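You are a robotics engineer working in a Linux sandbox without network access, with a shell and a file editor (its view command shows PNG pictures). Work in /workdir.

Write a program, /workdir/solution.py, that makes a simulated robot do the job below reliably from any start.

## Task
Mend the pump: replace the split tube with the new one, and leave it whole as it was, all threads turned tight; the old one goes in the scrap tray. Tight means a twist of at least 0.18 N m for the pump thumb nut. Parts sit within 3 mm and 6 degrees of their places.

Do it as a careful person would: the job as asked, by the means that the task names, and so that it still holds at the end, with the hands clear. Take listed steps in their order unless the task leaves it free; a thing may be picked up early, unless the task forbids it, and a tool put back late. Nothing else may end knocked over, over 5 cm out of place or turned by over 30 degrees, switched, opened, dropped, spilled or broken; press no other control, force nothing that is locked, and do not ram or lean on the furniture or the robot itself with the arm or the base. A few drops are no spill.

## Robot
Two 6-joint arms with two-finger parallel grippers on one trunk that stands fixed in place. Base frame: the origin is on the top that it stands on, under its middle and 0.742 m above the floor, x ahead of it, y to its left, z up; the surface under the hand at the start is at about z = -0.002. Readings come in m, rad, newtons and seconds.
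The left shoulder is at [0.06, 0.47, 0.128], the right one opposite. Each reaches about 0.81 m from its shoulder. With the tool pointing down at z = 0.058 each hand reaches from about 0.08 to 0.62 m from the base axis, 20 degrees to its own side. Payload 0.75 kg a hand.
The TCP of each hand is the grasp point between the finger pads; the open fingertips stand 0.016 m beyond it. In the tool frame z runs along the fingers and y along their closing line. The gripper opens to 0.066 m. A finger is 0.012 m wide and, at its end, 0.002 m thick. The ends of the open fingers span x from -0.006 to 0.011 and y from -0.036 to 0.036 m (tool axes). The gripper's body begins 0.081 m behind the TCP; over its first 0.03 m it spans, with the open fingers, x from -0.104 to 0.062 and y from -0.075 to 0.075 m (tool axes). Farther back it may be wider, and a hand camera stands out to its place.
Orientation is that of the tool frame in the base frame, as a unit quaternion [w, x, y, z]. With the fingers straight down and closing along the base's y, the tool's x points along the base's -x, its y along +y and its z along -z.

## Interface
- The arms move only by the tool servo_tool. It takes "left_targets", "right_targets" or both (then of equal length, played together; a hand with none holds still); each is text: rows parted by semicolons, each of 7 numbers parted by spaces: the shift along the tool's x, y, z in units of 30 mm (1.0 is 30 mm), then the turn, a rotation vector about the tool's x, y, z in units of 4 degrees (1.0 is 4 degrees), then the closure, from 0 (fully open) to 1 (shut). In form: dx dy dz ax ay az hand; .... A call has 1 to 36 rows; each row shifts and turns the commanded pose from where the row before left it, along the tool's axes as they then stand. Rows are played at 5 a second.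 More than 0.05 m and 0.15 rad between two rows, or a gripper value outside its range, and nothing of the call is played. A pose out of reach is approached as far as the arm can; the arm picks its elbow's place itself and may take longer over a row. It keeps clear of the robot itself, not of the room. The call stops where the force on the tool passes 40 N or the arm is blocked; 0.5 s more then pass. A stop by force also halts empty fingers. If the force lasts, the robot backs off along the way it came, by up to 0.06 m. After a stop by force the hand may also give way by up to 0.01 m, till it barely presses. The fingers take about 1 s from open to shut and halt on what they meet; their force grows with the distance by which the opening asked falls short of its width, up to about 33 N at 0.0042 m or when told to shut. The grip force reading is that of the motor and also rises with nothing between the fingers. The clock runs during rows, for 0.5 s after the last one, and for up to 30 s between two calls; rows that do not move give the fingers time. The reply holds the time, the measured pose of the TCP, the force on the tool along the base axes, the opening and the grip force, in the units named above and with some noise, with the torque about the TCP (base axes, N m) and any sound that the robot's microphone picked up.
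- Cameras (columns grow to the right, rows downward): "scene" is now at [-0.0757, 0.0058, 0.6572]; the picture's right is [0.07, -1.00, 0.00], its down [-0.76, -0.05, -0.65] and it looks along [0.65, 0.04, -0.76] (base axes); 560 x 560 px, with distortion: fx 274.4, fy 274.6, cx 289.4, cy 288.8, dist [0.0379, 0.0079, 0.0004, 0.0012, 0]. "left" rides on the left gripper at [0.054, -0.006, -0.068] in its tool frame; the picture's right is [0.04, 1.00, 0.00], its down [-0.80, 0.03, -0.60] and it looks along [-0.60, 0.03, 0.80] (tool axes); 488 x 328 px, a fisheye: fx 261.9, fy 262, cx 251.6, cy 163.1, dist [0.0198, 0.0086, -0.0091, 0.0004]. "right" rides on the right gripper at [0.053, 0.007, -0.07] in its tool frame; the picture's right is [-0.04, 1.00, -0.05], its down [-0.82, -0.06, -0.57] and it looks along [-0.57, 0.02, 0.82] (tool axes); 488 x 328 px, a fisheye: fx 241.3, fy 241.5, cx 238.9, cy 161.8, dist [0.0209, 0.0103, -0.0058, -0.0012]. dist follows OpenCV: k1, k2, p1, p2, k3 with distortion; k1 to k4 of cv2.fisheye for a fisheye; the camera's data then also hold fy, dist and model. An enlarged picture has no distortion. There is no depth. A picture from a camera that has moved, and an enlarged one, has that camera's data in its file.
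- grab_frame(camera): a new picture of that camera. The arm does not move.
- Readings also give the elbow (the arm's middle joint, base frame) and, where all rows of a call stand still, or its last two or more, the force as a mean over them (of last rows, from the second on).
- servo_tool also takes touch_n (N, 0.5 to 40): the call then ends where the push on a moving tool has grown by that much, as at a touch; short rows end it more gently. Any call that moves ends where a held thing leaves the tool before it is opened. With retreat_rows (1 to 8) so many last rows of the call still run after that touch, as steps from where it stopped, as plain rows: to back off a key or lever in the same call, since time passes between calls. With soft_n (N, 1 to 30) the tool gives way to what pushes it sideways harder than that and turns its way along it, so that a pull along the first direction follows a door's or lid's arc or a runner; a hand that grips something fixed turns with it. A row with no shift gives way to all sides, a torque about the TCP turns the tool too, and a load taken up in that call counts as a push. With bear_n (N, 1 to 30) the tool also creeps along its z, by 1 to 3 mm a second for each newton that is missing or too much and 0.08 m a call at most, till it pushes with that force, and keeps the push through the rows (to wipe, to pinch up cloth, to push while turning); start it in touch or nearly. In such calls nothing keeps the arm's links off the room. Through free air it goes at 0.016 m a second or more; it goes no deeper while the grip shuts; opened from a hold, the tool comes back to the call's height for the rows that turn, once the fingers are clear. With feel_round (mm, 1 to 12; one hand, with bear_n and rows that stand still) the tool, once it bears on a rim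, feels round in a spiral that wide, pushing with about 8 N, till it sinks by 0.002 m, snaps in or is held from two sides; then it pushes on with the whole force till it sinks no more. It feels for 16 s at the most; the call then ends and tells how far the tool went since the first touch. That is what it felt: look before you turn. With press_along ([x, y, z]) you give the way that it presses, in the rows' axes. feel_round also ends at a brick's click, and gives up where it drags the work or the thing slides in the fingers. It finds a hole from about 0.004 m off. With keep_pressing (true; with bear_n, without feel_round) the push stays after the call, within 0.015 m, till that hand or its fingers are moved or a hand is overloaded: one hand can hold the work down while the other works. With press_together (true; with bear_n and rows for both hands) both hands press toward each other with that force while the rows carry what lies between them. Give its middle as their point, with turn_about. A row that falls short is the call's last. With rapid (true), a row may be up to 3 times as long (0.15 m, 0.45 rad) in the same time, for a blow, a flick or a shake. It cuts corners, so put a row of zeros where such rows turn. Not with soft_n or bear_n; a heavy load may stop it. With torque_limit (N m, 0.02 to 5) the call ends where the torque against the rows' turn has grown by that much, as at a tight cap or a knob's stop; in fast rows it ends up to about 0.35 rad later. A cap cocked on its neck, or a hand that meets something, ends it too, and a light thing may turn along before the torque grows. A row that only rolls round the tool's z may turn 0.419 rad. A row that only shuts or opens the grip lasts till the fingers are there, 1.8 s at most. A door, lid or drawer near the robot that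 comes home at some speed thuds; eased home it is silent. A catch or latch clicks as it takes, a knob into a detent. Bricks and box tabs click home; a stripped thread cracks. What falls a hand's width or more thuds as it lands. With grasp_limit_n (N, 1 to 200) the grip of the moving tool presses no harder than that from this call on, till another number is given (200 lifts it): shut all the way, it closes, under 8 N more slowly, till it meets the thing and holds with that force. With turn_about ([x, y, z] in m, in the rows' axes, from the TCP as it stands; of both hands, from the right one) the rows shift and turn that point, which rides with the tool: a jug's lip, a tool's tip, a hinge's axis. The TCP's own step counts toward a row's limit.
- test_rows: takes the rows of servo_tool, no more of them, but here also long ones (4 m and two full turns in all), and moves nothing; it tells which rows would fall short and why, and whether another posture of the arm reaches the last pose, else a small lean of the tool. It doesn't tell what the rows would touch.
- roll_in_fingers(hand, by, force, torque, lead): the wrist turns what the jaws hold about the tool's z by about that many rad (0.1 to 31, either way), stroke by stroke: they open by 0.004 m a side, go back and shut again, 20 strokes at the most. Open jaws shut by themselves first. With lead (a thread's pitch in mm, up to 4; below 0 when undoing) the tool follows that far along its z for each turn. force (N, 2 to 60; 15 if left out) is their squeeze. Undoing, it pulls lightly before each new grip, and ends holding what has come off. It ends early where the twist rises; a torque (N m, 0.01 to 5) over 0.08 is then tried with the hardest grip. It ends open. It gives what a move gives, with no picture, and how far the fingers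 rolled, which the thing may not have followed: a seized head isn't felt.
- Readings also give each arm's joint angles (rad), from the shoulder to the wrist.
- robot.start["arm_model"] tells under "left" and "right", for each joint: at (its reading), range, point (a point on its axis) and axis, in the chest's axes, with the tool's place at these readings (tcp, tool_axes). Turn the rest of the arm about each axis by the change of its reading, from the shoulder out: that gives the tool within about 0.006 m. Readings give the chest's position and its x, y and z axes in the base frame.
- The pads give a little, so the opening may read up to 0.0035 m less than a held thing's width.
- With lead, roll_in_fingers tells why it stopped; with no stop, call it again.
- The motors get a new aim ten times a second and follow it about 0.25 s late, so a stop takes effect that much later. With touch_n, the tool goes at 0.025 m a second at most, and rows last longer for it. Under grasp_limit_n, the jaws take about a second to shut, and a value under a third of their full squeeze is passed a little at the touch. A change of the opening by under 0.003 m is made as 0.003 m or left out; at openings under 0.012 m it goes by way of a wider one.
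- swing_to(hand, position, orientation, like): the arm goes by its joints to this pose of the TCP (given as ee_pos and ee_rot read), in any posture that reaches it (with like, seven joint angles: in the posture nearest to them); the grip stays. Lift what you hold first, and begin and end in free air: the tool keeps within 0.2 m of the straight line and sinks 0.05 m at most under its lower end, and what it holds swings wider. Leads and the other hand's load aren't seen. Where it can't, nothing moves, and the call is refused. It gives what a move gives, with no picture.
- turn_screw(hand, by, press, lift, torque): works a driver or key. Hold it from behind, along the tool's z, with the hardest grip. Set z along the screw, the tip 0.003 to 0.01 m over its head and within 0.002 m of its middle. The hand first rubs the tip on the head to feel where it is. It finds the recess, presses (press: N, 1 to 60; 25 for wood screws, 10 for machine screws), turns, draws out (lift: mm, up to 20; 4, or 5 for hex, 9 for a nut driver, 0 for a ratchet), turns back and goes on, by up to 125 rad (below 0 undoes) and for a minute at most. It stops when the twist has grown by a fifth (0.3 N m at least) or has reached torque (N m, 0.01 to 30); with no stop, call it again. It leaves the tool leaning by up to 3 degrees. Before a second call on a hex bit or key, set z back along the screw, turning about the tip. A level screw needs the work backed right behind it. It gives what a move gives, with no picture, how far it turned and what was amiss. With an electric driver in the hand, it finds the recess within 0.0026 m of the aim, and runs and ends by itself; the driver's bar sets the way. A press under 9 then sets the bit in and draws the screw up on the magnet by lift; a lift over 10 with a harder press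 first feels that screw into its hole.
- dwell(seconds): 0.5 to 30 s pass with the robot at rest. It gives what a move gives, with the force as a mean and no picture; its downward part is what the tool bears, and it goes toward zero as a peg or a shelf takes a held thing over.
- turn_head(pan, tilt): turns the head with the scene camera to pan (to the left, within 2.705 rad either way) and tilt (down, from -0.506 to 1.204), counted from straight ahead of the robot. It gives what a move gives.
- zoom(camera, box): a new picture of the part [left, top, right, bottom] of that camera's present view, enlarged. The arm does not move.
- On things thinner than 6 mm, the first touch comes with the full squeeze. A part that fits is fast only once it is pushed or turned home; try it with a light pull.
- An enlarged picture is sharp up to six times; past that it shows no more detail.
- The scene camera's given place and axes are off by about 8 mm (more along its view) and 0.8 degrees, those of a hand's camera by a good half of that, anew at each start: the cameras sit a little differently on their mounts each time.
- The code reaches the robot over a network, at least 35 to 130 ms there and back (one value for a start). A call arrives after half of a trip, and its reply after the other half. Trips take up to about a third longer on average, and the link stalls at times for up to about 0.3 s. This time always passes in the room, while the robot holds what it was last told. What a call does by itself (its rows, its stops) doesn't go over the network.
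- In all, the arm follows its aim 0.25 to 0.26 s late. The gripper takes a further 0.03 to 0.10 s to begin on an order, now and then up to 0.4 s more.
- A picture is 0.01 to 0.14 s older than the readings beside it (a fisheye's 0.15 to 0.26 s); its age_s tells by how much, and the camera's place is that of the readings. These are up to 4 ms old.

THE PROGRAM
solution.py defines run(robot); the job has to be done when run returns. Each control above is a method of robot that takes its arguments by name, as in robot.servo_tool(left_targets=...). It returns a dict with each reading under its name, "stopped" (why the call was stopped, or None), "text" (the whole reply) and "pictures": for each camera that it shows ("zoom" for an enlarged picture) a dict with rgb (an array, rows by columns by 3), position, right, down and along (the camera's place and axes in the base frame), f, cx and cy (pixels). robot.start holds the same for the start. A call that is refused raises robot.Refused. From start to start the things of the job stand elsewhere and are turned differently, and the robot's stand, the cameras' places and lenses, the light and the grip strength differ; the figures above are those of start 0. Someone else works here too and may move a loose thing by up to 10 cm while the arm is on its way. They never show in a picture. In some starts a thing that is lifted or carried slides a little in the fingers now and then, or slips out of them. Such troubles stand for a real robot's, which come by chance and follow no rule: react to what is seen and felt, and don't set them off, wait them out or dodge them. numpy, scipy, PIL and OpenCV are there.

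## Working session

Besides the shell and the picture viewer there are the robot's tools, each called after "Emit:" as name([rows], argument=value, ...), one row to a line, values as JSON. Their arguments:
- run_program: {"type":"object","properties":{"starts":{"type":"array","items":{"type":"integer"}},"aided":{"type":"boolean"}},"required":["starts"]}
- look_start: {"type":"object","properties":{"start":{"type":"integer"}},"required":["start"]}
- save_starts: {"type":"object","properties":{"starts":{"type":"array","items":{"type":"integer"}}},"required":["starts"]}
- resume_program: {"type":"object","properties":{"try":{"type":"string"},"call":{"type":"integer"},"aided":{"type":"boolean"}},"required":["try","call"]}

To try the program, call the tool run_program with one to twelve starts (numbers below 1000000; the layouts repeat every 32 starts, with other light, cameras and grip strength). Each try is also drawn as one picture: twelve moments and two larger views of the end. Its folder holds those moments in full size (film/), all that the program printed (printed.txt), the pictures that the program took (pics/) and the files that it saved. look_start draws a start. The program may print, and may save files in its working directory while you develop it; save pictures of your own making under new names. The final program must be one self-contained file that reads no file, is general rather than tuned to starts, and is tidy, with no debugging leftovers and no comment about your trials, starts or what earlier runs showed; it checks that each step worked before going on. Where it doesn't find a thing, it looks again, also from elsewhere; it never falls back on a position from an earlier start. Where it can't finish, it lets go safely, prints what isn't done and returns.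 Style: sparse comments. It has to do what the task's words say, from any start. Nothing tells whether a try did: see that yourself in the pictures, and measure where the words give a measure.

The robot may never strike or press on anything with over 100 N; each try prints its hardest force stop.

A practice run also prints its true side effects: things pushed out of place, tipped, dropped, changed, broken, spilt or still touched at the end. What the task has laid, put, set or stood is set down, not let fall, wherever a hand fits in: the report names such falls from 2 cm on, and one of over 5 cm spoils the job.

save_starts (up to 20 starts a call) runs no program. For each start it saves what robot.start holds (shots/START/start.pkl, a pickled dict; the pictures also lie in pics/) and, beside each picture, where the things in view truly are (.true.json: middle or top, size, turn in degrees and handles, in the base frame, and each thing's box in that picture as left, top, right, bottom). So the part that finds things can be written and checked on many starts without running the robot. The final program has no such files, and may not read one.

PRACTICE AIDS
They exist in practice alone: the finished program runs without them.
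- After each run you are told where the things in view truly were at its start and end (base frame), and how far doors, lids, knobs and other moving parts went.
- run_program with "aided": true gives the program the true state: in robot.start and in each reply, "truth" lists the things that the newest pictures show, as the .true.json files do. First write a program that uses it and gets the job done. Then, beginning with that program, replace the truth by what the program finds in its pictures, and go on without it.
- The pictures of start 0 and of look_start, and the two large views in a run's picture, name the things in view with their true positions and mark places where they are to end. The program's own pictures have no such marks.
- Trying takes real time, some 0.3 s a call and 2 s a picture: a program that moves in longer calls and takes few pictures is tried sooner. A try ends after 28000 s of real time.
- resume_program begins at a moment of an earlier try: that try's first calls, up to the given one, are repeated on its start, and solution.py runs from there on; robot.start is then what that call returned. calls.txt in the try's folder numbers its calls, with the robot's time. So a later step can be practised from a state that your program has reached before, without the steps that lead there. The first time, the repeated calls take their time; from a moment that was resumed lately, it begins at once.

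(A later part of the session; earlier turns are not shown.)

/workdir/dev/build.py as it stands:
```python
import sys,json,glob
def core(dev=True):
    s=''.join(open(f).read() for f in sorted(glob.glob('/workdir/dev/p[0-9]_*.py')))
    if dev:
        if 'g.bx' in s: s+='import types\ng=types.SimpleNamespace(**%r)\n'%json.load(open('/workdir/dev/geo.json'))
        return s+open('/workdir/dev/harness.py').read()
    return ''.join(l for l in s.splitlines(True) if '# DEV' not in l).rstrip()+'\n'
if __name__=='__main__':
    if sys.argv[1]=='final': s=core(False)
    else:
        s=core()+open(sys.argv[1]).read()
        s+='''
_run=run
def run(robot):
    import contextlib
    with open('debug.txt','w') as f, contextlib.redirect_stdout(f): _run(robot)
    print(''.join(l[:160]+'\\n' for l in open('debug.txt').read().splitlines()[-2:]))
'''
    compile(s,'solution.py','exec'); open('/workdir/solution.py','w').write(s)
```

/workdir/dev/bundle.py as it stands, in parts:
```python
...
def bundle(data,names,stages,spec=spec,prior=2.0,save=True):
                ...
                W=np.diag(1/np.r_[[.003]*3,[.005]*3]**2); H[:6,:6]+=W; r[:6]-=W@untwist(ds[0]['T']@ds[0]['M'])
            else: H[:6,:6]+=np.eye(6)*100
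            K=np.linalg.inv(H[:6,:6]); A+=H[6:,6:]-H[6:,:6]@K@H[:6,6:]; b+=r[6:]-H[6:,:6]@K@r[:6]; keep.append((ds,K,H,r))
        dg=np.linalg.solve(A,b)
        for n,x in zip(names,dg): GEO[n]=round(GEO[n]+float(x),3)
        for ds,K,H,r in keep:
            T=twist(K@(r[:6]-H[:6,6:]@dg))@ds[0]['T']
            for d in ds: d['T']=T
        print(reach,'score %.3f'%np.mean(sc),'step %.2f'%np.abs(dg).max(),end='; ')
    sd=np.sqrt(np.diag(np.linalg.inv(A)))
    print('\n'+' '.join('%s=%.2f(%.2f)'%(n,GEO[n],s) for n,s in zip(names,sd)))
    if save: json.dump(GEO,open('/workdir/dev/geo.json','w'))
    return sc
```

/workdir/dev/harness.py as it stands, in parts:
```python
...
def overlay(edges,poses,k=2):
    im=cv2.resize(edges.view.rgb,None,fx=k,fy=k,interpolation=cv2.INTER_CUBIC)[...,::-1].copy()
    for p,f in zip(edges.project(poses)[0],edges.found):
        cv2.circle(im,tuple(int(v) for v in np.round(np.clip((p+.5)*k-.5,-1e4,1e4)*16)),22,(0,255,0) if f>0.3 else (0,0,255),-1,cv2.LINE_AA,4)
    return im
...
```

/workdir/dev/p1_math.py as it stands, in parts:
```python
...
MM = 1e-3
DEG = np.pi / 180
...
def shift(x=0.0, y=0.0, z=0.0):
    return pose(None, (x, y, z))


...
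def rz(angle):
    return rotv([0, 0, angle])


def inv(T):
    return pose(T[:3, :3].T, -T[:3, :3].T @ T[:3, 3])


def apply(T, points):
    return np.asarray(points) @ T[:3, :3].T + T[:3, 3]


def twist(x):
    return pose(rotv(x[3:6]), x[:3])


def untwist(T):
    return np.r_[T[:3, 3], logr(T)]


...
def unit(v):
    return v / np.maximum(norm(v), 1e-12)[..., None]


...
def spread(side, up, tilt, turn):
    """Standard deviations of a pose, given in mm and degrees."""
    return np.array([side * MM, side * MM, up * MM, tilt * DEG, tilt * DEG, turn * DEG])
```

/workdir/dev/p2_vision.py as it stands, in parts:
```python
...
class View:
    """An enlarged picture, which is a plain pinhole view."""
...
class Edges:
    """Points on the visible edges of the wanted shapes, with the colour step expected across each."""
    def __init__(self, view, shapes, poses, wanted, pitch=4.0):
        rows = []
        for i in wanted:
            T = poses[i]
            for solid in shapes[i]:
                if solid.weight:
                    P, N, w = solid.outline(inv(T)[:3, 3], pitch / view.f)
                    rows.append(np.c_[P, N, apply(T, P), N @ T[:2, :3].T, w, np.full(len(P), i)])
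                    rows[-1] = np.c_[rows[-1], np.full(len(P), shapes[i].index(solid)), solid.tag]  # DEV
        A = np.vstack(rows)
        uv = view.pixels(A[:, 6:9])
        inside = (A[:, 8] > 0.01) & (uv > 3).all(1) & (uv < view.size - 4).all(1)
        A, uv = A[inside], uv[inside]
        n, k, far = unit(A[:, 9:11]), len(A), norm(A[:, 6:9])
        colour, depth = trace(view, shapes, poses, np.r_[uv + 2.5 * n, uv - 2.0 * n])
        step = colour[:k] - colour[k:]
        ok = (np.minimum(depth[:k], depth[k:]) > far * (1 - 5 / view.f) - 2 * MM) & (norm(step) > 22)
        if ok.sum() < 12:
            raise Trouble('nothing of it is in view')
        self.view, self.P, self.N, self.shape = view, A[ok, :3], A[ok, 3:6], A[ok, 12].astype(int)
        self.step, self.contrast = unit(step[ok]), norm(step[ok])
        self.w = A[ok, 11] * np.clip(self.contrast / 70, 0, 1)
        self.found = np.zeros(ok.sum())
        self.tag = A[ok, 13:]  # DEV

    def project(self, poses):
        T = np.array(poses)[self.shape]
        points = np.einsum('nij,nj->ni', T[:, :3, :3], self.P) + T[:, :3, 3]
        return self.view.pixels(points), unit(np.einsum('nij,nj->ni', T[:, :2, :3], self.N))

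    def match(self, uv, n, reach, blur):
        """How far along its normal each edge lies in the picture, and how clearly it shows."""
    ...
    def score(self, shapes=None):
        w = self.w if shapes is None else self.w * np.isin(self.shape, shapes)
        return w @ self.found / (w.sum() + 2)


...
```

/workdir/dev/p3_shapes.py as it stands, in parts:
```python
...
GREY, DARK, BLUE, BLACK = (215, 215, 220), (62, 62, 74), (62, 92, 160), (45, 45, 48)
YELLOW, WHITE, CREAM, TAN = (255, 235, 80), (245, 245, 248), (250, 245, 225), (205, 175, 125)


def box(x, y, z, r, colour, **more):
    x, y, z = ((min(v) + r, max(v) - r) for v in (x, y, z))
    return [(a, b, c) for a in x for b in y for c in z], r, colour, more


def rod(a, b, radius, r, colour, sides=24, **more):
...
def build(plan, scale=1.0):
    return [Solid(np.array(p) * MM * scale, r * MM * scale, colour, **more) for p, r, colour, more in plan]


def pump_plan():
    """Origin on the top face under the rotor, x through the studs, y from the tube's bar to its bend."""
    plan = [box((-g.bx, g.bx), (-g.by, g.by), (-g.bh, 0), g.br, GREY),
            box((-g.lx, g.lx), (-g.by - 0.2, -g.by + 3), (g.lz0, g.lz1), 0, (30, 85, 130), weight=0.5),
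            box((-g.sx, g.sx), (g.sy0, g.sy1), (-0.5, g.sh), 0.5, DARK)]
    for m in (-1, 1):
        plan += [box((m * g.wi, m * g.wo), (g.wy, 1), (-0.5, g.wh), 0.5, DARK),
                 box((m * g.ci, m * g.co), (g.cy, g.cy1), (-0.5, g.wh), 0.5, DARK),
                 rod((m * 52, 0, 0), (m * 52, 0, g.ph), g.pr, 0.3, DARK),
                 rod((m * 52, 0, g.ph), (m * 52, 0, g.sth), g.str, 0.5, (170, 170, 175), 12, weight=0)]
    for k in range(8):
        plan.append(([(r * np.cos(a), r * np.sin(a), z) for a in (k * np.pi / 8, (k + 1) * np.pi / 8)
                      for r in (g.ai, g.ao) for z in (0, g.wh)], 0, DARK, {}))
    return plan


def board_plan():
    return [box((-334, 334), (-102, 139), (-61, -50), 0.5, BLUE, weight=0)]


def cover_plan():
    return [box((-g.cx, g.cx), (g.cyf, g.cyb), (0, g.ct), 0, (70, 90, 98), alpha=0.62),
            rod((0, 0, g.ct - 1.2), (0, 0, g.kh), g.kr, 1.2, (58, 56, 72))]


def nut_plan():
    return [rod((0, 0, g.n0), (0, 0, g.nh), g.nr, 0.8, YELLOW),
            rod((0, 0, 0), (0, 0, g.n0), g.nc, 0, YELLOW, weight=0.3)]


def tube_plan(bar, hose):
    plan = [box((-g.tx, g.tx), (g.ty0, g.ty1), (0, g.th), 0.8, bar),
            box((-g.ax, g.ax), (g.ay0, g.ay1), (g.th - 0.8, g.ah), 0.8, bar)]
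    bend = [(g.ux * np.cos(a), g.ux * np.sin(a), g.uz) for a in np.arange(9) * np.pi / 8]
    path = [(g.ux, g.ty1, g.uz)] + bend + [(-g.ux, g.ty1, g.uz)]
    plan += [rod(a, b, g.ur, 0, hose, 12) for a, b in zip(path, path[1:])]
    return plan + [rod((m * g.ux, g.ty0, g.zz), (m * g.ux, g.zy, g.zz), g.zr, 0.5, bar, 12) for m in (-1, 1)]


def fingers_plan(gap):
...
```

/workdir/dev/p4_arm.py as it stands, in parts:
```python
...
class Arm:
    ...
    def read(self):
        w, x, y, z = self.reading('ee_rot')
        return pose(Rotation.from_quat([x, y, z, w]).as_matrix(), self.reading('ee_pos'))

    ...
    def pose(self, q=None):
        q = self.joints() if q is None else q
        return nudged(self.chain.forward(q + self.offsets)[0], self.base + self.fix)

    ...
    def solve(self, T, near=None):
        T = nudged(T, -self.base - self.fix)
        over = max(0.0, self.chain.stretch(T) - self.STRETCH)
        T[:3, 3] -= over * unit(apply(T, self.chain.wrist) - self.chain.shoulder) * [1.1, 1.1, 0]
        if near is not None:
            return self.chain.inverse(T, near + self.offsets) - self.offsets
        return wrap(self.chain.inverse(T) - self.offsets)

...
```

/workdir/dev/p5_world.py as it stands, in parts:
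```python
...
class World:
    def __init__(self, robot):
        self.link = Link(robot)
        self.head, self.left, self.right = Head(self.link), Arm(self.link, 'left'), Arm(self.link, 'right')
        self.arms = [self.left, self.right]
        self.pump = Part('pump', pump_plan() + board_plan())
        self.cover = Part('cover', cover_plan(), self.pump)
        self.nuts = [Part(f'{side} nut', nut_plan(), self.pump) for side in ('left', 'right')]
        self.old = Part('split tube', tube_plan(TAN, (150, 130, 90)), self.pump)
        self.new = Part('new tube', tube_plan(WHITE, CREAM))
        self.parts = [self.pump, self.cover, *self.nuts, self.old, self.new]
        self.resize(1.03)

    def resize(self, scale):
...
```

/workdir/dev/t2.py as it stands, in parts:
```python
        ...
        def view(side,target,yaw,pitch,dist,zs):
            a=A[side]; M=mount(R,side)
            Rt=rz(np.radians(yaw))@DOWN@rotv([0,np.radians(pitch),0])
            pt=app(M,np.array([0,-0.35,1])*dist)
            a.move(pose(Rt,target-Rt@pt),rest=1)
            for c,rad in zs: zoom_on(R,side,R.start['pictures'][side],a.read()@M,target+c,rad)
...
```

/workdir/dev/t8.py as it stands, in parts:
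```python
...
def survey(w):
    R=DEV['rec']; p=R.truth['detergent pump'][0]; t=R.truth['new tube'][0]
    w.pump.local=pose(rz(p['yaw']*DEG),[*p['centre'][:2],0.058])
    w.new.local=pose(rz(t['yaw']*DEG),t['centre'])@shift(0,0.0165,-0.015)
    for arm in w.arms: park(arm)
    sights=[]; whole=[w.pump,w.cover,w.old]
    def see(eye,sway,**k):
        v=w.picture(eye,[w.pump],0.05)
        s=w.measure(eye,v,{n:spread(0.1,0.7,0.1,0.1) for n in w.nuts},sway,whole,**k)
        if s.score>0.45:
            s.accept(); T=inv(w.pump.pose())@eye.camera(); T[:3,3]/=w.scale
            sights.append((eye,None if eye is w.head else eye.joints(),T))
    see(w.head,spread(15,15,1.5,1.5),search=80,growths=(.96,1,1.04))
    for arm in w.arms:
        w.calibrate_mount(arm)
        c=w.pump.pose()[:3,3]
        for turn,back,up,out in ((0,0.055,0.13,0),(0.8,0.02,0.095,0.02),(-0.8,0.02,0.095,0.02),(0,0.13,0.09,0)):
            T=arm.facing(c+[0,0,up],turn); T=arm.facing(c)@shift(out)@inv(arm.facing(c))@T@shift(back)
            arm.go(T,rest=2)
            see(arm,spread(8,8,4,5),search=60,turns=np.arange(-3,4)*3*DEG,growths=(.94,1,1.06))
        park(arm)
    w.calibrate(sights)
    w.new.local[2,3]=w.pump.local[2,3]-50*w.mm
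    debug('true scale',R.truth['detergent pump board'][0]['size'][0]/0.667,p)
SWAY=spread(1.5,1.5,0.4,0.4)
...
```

View /tmp/m.png

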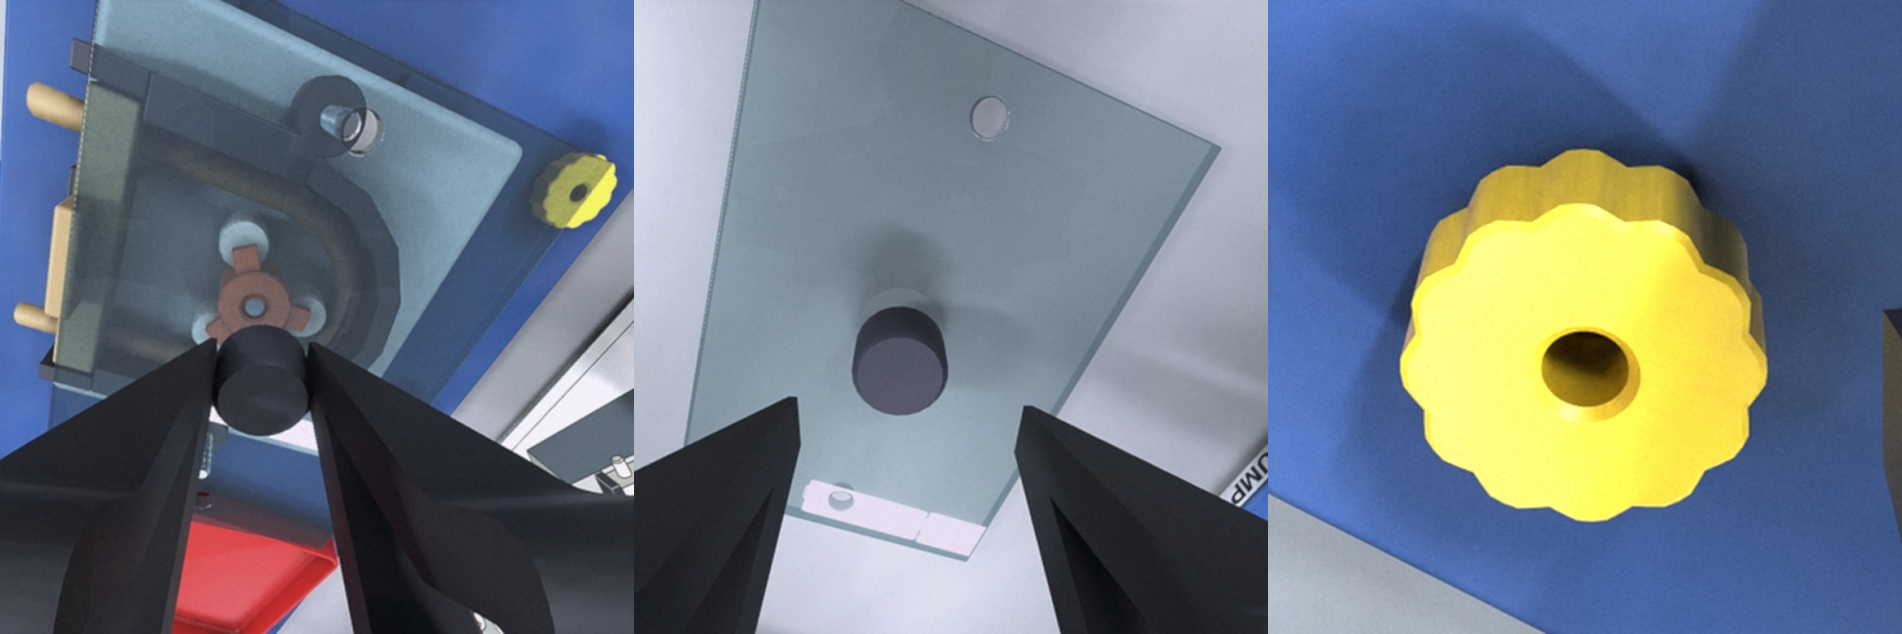

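```bash
cd /workdir && python3 - <<'EOF'
import json
g=json.load(open('dev/geo.json'))
g.update(hr=10,hh=16.8,rr=16.5,rro=7,rh=14,arm=17,aw=3,kx=40,ky=37,kw=10,kd=8,kz=11,zx=30,uy=0,bh=50,tz=0,ncr=0.8)
json.dump(g,open('dev/geo.json','w'))
s=open('dev/p3_shapes.py').read()
s=s.replace("""(170, 170, 175), 12, weight=0)]
""","""(190, 190, 200), 12, weight=0.6)]
    plan.append(rod((0, 0, 0), (0, 0, g.hh), g.hr, 0.5, ORANGE))
    for a in np.array([90, 210, 330]) * DEG:
        x, y = g.rr * np.cos(a), g.rr * np.sin(a)
        spoke = np.array(box((0, g.arm), (-g.aw, g.aw), (g.rh, g.hh), 0, ORANGE)[0]) @ rz(a).T
        plan += [rod((x, y, 0), (x, y, g.rh), g.rro, 0.5, GREY, 12, weight=0), (spoke, 0, ORANGE, dict(weight=0))]
""")
s=s.replace("""(205, 175, 125)
""","""(205, 175, 125)
ORANGE, BROWN, RED = (235, 125, 85), (175, 125, 70), (215, 60, 65)
""")
s=s.replace("g.ux * np.sin(a), g.uz)","g.uy + g.ux * np.sin(a), g.uz)").replace("rod((m * g.ux, g.ty0, g.zz), (m * g.ux, g.zy, g.zz)","rod((m * g.zx, g.ty0, g.zz), (m * g.zx, g.zy, g.zz)")
open('dev/p3_shapes.py','w').write(s)
s=open('dev/p5_world.py').read()
s=s.replace("(150, 130, 90)","BROWN")
open('dev/p5_world.py','w').write(s)
EOF
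cat > dev/lib.py <<'EOF'
import sys; sys.path.insert(0,'/workdir/dev')
import build as _b
exec(_b.core())
import json,glob
def fits_of(run):
    L=pickle.load(open(f'/workdir/runs/{run}/log.pkl','rb')); out=[]
    for n,k,r in L:
        if n=='zoom': last=r['pictures']['zoom']
        if n=='fit': out.append(dict(k,pic=last,run=run))
    return out
PLANS={'pump':lambda:pump_plan()+board_plan(),'cover':lambda:cover_plan(),'left nut':lambda:nut_plan(),'right nut':lambda:nut_plan(),'split tube':lambda:tube_plan(TAN,BROWN),'new tube':lambda:tube_plan(WHITE,CREAM),'tray':lambda:tray_plan()}
def sheet(ims,cols,path='/tmp/m.png',size=None):
    if size: ims=[cv2.resize(i,(size,size*i.shape[0]//i.shape[1]),interpolation=cv2.INTER_AREA) for i in ims]
    while len(ims)%cols: ims.append(ims[0]*0)
    cv2.imwrite(path,np.vstack([np.hstack(ims[i:i+cols]) for i in range(0,len(ims),cols)]))
EOF
cat > dev/bundle2.py <<'EOF'
from lib import *
def bundle(data,names,stages,prior=1.5,save=True):
    G=g.__dict__; g0=dict(G); m=len(names)
    for reach,blur in stages:
        A=np.eye(m)/prior**2; b=np.array([g0[n]-G[n] for n in names])/prior**2; keep=[]; sc={}
        plans={k:f() for k,f in PLANS.items() if k!='tray'}; pert=[]
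        for n in names:
            G[n]+=0.01; pert.append({k:PLANS[k]() for k in plans}); G[n]-=0.01
        dv=[{k:{j:(np.array(q[0])-np.array(p[0]),q[1]-p[1]) for j,(p,q) in enumerate(zip(plans[k],pp[k])) if (np.array(q[0])!=np.array(p[0])).any() or q[1]!=p[1]} for k in plans} for pp in pert]
        cache={}
        for d in data:
            s=d['scale']
            if s not in cache: cache[s]={k:build(p,s) for k,p in plans.items()}
            shapes=[cache[s][n] for n in d['names']]+[build(fingers_plan(x)) for x in d['gaps']]
            want=[i for i,n in enumerate(d['names']) if d['scores'].get(n,0)>0.3 or (d['holders'][i]=='pump' and 'pump' in d['scores'])]
            v=View(d['pic']); P=d['poses']; E=Edges(v,shapes,P,want); uv,n=E.project(P); off,seen=E.match(uv,n,reach,blur)
            J=[]
            for i in want:
                for e in np.eye(6):
                    Q=list(P); Q[i]=P[i]@twist(e*1e-5); J.append(((E.project(Q)[0]-uv)*n).sum(1)/1e-5)
            si,ei,t=E.tag[:,0].astype(int),E.tag[:,1].astype(int),E.tag[:,2:3]; P0=E.P.copy()
            for D in dv:
                dP=np.zeros_like(P0)
                for i in want:
                    for j,(w_,dr) in D[d['names'][i]].items():
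                        k=(E.shape==i)&(si==j)
                        if not k.any(): continue
                        S=shapes[i][j]; e=S.ends[ei[k]]
                        dP[k]=(w_[e[:,0]]*(1-t[k])+w_[e[:,1]]*t[k]+dr*unit(P0[k]-(S.v[e[:,0]]*(1-t[k])+S.v[e[:,1]]*t[k])))*1e-3*s
                E.P=P0+dP; J.append(((E.project(P)[0]-uv)*n).sum(1)/0.01)
            E.P=P0; J=np.array(J).T; w=E.w*seen/(1+(off/(0.5*reach))**2)**2*0.2
            H=J.T@(w[:,None]*J); r=J.T@(w*off); k=6*len(want); H[:k,:k]+=np.eye(k)*100
            for a,i in enumerate(want):
                nm=d['names'][i]
                if d['holders'][i]=='pump' and 0 in want:
                    seat={'cover':shift(z=G['cz']*s*MM),'left nut':shift(-52*s*MM,0,0.025),'right nut':shift(52*s*MM,0,0.025)}.get(nm,shift())
                    sg=spread(.1,5,.3,5) if 'nut' in nm else spread(.5,.05,.1,.5)
                    f=lambda x0,x1:untwist(inv(P[0]@twist(x0)@seat)@P[i]@twist(x1))/sg
                    Z=np.zeros(6); r0=f(Z,Z); Jp=np.zeros((6,k+m))
                    Jp[:,:6]=np.array([(f(e*1e-6,Z)-r0)/1e-6 for e in np.eye(6)]).T; Jp[:,6*a:6*a+6]=np.array([(f(Z,e*1e-6)-r0)/1e-6 for e in np.eye(6)]).T
                    if nm=='cover' and 'cz' in names: Jp[2,k+names.index('cz')]=-s*MM/sg[2]
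                    H+=Jp.T@Jp; r-=Jp.T@r0; d.setdefault('rel',{})[nm]=r0*sg/spread(1,1,1,1)
            E.found=seen*(np.abs(off)<1.3); v.blurred={}; d['E']=E
            for i in want: sc.setdefault(d['names'][i],[]).append(E.score([i]))
            K=np.linalg.inv(H[:k,:k]); A+=H[k:,k:]-H[k:,:k]@K@H[:k,k:]; b+=r[k:]-H[k:,:k]@K@r[:k]; keep.append((d,want,K,H,r,k))
        dg=np.linalg.solve(A,b)
        for n,x in zip(names,dg): G[n]=round(G[n]+float(x),3)
        for d,want,K,H,r,k in keep:
            x=K@(r[:k]-H[:k,k:]@dg)
            for a,i in enumerate(want): d['poses'][i]=d['poses'][i]@twist(x[6*a:6*a+6])
        print(reach,{k:round(float(np.mean(v)),3) for k,v in sc.items()},'step %.2f'%np.abs(dg).max(),flush=True)
    sd=np.sqrt(np.diag(np.linalg.inv(A)))
    print(' '.join('%s=%.2f(%.2f)'%(n,G[n],s) for n,s in zip(names,sd)))
    if save: json.dump(G,open('/workdir/dev/geo.json','w'))
NAMES='bx by bh wi wo wh wy ci co cy cy1 sx sy0 sy1 sh pr ph str sth ai ao hr hh cx cyf cyb ct kr kh cz nr nh n0 tx ty0 ty1 th ax ay0 ay1 ah ux uy uz ur zr zy zz zx lz0 lz1 lx'.split()
if __name__=='__main__':
    data=[]
    for s in (0,2,5,8):
        F=[f for f in fits_of(f'012_start{s}') if f['eye']!='scene']
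        data+=F[:10]+F[10:32:4]+F[32:]
    print(len(data))
    bundle(data,NAMES,[(8,1.5),(8,1.2),(6,1),(4,.7),(3,.7),(2.5,.7)])
    ims=[overlay(d['E'],d['poses']) for d in data if d['run'].endswith('t0') and d['n'] in(3,43,46,49,51,64)]
    sheet(ims,3,size=640)
    for d in data: d.pop('E')
    pickle.dump(data,open('/workdir/dev/d012.pkl','wb'))
EOF
python3 - <<'EOF'
s=open('/workdir/dev/p2_vision.py').read()
s=s.replace("(np.minimum(depth[:k], depth[k:]) > far * (1 - 5 / view.f) - 2 * MM)","(np.minimum(depth[:k], depth[k:] + 6 * MM) > far * (1 - 5 / view.f) - 2 * MM)")
open('/workdir/dev/p2_vision.py','w').write(s)
EOF
cd dev && time python3 bundle2.py
```

```text
161Traceback (most recent call last):
  File "/workdir/dev/bundle2.py", line 62, in <module>
    bundle(data,NAMES,[(8,1.5),(8,1.2),(6,1),(4,.7),(3,.7),(2.5,.7)])
    ~~~~~~^^^^^^^^^^^^^^^^^^^^^^^^^^^^^^^^^^^^^^^^^^^^^^^^^^^^^^^^^^^
  File "/workdir/dev/bundle2.py", line 16, in bundle
    v=View(d['pic']); P=d['poses']; E=Edges(v,shapes,P,want); uv,n=E.project(P); off,seen=E.match(uv,n,reach,blur)
                                      ~~~~~^^^^^^^^^^^^^^^^^
  File "<string>", line 209, in __init__
    return _nx.concatenate(arrs, 0, dtype=dtype, casting=casting)
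           ~~~~~~~~~~~~~~~^^^^^^^^^^^^^^^^^^^^^^^^^^^^^^^^^^^^^^^
ValueError: need at least one array to concatenate

real	0m3.416s
user	0m5.887s
sys	0m0.268s
```

View /tmp/m.png

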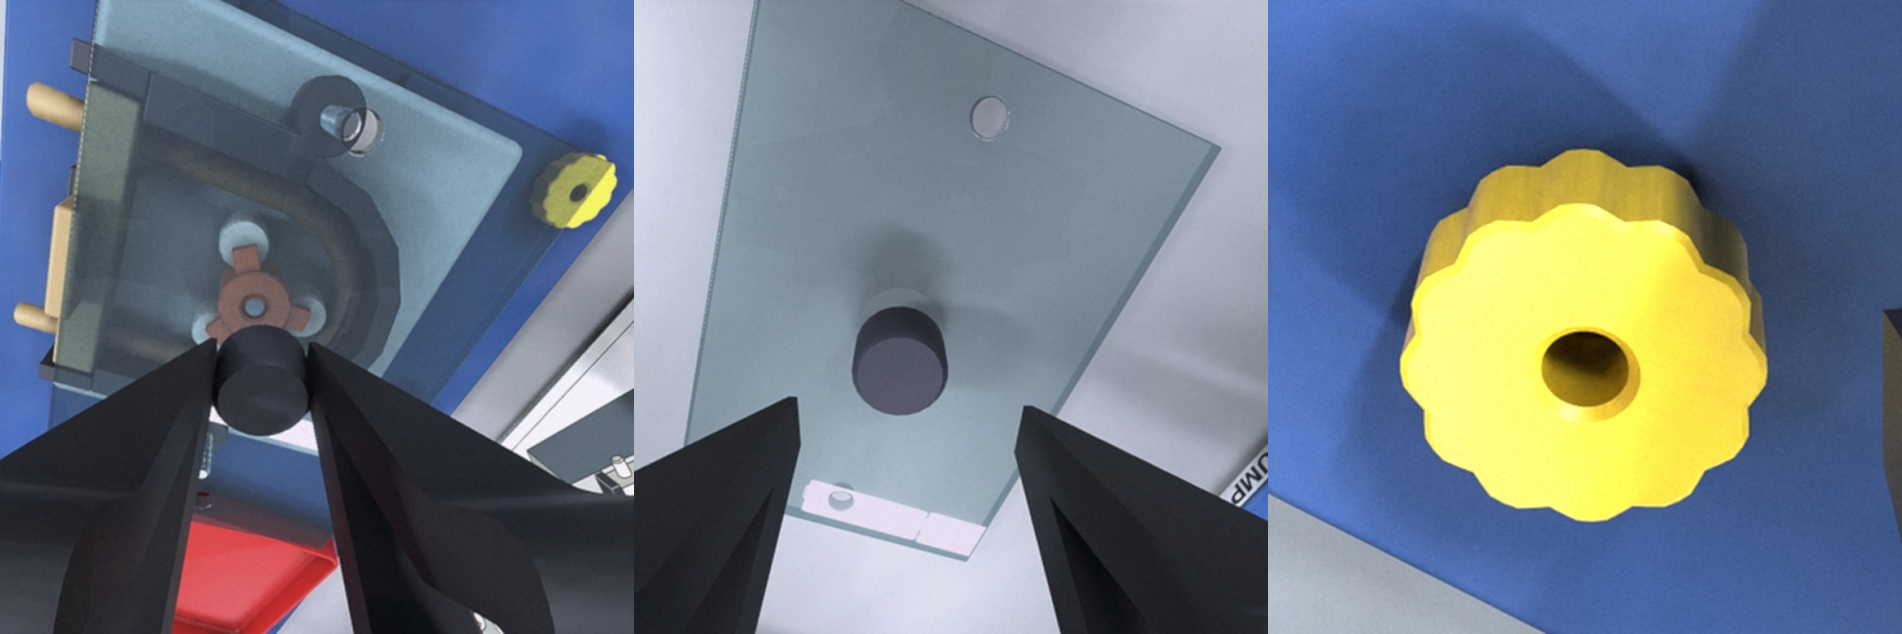

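```bash
cd /workdir/dev && grep -h ' fit ' ../runs/012_*/debug.txt | awk '$6<0.45' | cut -c1-140; sed -i "s/if f\['eye'\]!='scene'\]/if f['eye']!='scene' and max(f['scores'].values())>0.35]/" bundle2.py && time python3 bundle2.py
```

```text
[83 149s] fit 22 left 0.33 cam [-0.  0.  0.  0.  0.  0.] left nut 0.33 [-0.5 -0.1 -0.5  0.1 -0.2  0. ]
[86 152s] fit 23 left 0.37 cam [ 0.  0. -0. -0. -0. -0.] left nut 0.37 [ 0.   0.7  1.   0.  -0.1  0.1]
[144 258s] fit 35 right 0.36 cam [-0.  0.  0. -0.  0.  0.] right nut 0.36 [-0.3  0.3 -0.2  0.  -0.  -0. ]
[147 262s] fit 36 right 0.36 cam [-0. -0. -0. -0.  0.  0.] right nut 0.36 [ 0.2 -0.2  1.9  0.  -0.  -0.3]
[84 140s] fit 21 left 0.24 cam [-0.  0. -0. -0. -0. -0.] left nut 0.24 [ 0.1 -0.1 -0.3  0.1  0.2  0. ]
[87 143s] fit 22 left 0.18 cam [-0. -0.  0. -0.  0. -0.] left nut 0.18 [-0.1 -0.3 -1.9 -0.  -0.   0.2]
[135 225s] fit 32 right 0.23 cam [ 0. -0.  0. -0. -0. -0.] right nut 0.23 [ 0.2 -0.   0.  -0.  -0.1  0. ]
[138 228s] fit 33 right 0.35 cam [ 0.  0. -0. -0.  0.  0.] right nut 0.35 [-0.5  0.4  3.3 -0.1 -0.  -0.6]
[84 145s] fit 22 left 0.20 cam [-0. -0. -0. -0. -0. -0.] left nut 0.20 [ 0.   0.2 -0.1 -0.1  0.2 -0. ]
[87 149s] fit 23 left 0.34 cam [ 0. -0.  0.  0.  0.  0.] left nut 0.34 [ 0.8 -0.6 -1.  -0.   0.  -0. ]
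[145 252s] fit 35 right 0.18 cam [ 0.  0.  0. -0. -0.  0.] right nut 0.18 [ 0.2 -0.1 -0.2  0.1  0.   0. ]
[148 255s] fit 36 right 0.31 cam [ 0.  0. -0.  0.  0. -0.] right nut 0.31 [-0.4  0.7  1.7 -0.   0.   0.5]
[43 63s] fit 13 left 0.16 cam [ 0.2 -0.3  0.1 -0.  -0.1  0.1] pump 0.18 [-0.5 -0.2 -0.  -0.   0.  -0.3] left nut 0.64 [-0.   0.   0.2 -0.   
[83 139s] fit 21 left 0.17 cam [-0.  0.  0.  0.  0.  0.] left nut 0.17 [ 0.1 -0.1 -0.1  0.1  0.2 -0. ]
[86 142s] fit 22 left 0.39 cam [ 0. -0. -0.  0. -0. -0.] left nut 0.39 [0.9 0.6 0.1 0.  0.  0.6]
[147 245s] fit 33 right 0.32 cam [ 0. -0. -0. -0.  0.  0.] right nut 0.32 [-0.4  0.2 -0.1  0.  -0.3 -0.1]
[150 248s] fit 34 right 0.33 cam [-0. -0. -0.  0.  0. -0.] right nut 0.33 [ 0.2 -1.   1.3  0.   0.   0. ]
150
8 {'pump': 0.473, 'cover': 0.726, 'left nut': 0.623, 'right nut': 0.465, 'split tube': 0.563} step 1.69
8 {'pump': 0.593, 'cover': 0.776, 'left nut': 0.722, 'right nut': 0.585, 'split tube': 0.632} step 0.84
6 {'pump': 0.657, 'cover': 0.794, 'left nut': 0.729, 'right nut': 0.594, 'split tube': 0.65} step 0.91
4 {'pump': 0.699, 'cover': 0.806, 'left nut': 0.734, 'right nut': 0.596, 'split tube': 0.67} step 0.57
3 {'pump': 0.704, 'cover': 0.809, 'left nut': 0.734, 'right nut': 0.603, 'split tube': 0.673} step 0.34
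2.5 {'pump': 0.705, 'cover': 0.813, 'left nut': 0.74, 'right nut': 0.606, 'split tube': 0.672} step 0.25
bx=64.88(0.03) by=60.05(0.03) bh=51.31(0.12) wi=33.88(0.04) wo=46.32(0.02) wh=18.43(0.05) wy=-43.39(0.04) ci=39.76(0.03) co=46.33(0.02) cy=-59.28(0.03) cy1=-40.67(0.34) sx=18.46(0.06) sy0=-59.33(0.03) sy1=-55.60(0.11) sh=8.49(0.16) pr=8.32(0.02) ph=17.97(0.07) str=2.66(0.02) sth=37.35(0.11) ai=33.32(0.04) ao=43.66(0.02) hr=11.00(0.03) hh=16.45(0.09) cx=63.11(0.05) cyf=-47.29(0.04) cyb=46.21(0.05) ct=4.47(0.09) kr=11.01(0.02) kh=18.83(0.13) cz=18.58(0.11) nr=12.87(0.02) nh=13.31(0.25) n0=3.46(0.25) tx=39.76(0.03) ty0=-55.78(0.06) ty1=-42.87(0.05) th=17.27(0.06) ax=14.73(0.03) ay0=-55.79(0.06) ay1=-49.59(0.06) ah=31.16(0.08) ux=30.59(0.02) uy=0.04(0.06) uz=4.53(0.07) ur=4.50(0.01) zr=3.62(0.01) zy=-70.56(0.06) zz=7.33(0.08) zx=30.65(0.02) lz0=-2.21(0.18) lz1=-22.49(0.17) lx=62.51(0.27)
real	0m37.029s
user	1m10.968s
sys	0m1.347s
```

View /tmp/m.png

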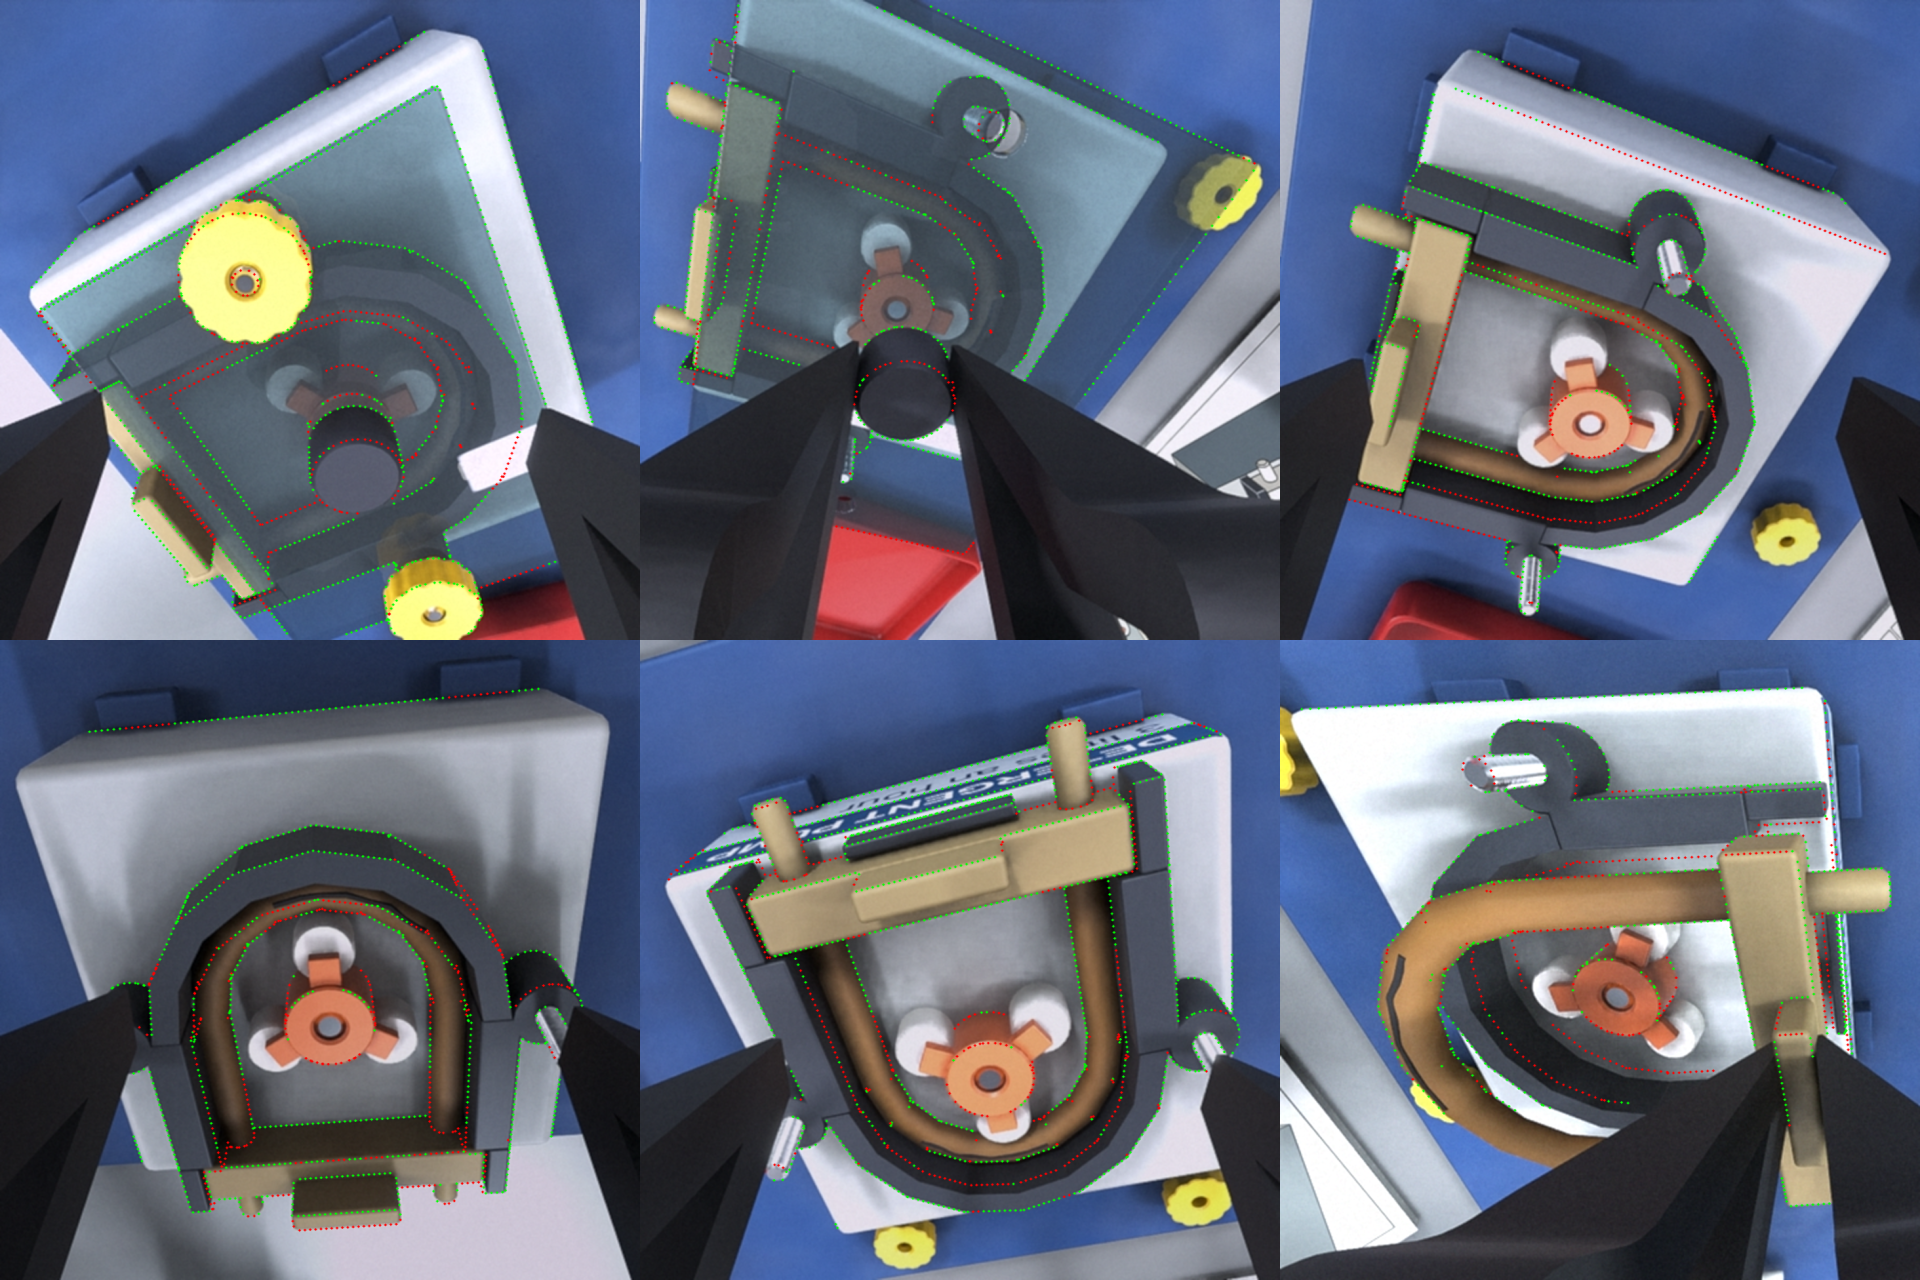

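```bash
cd /workdir/dev && cat >> lib.py <<'EOF'
def shot_truth(s):
    f=glob.glob(f'/workdir/shots/{s}/pics/*scene.true.json'); T=json.load(open(f[0])); T=T if isinstance(T,list) else T.get('things',T)
    d={}
    for t in T:
        if 'centre' in t: d.setdefault(t['name'],t)
    return d
EOF
python3 - <<'EOF'
from lib import *
ims=[]
for s in range(16):
    d=shot_truth(s); im=np.full((330,440,3),255,np.uint8)
    px=lambda p:np.round(np.c_[220-p[:,1]*400,290-p[:,0]*400]).astype(np.int32)
    for n,c in (('detergent pump board',(200,100,0)),('detergent pump',(0,0,0)),('new tube',(0,150,0)),('scrap tray',(0,0,255)),('detergent pump leaflet',(150,0,150))):
        t=d[n]; T=pose(rz(t['yaw']*DEG),t['centre']); a,b=np.array(t['size'][:2])/2
        cv2.polylines(im,[px(apply(T,[(-a,-b,0),(a,-b,0),(a,b,0),(-a,b,0)]))],True,c,1)
        if n=='new tube': cv2.polylines(im,[px(apply(T,[(-.015,-.035,0),(.015,-.035,0)]))],True,c,3)
    for p in ((0,0),(0.06,0.47),(0.06,-0.47)): cv2.circle(im,tuple(px(np.array([p]))[0].tolist()),14,(0,0,0),1)
    cv2.putText(im,str(s),(5,20),0,0.7,(0,0,0),2); ims.append(im)
sheet(ims,4)
EOF
```

```text
(no output)
```

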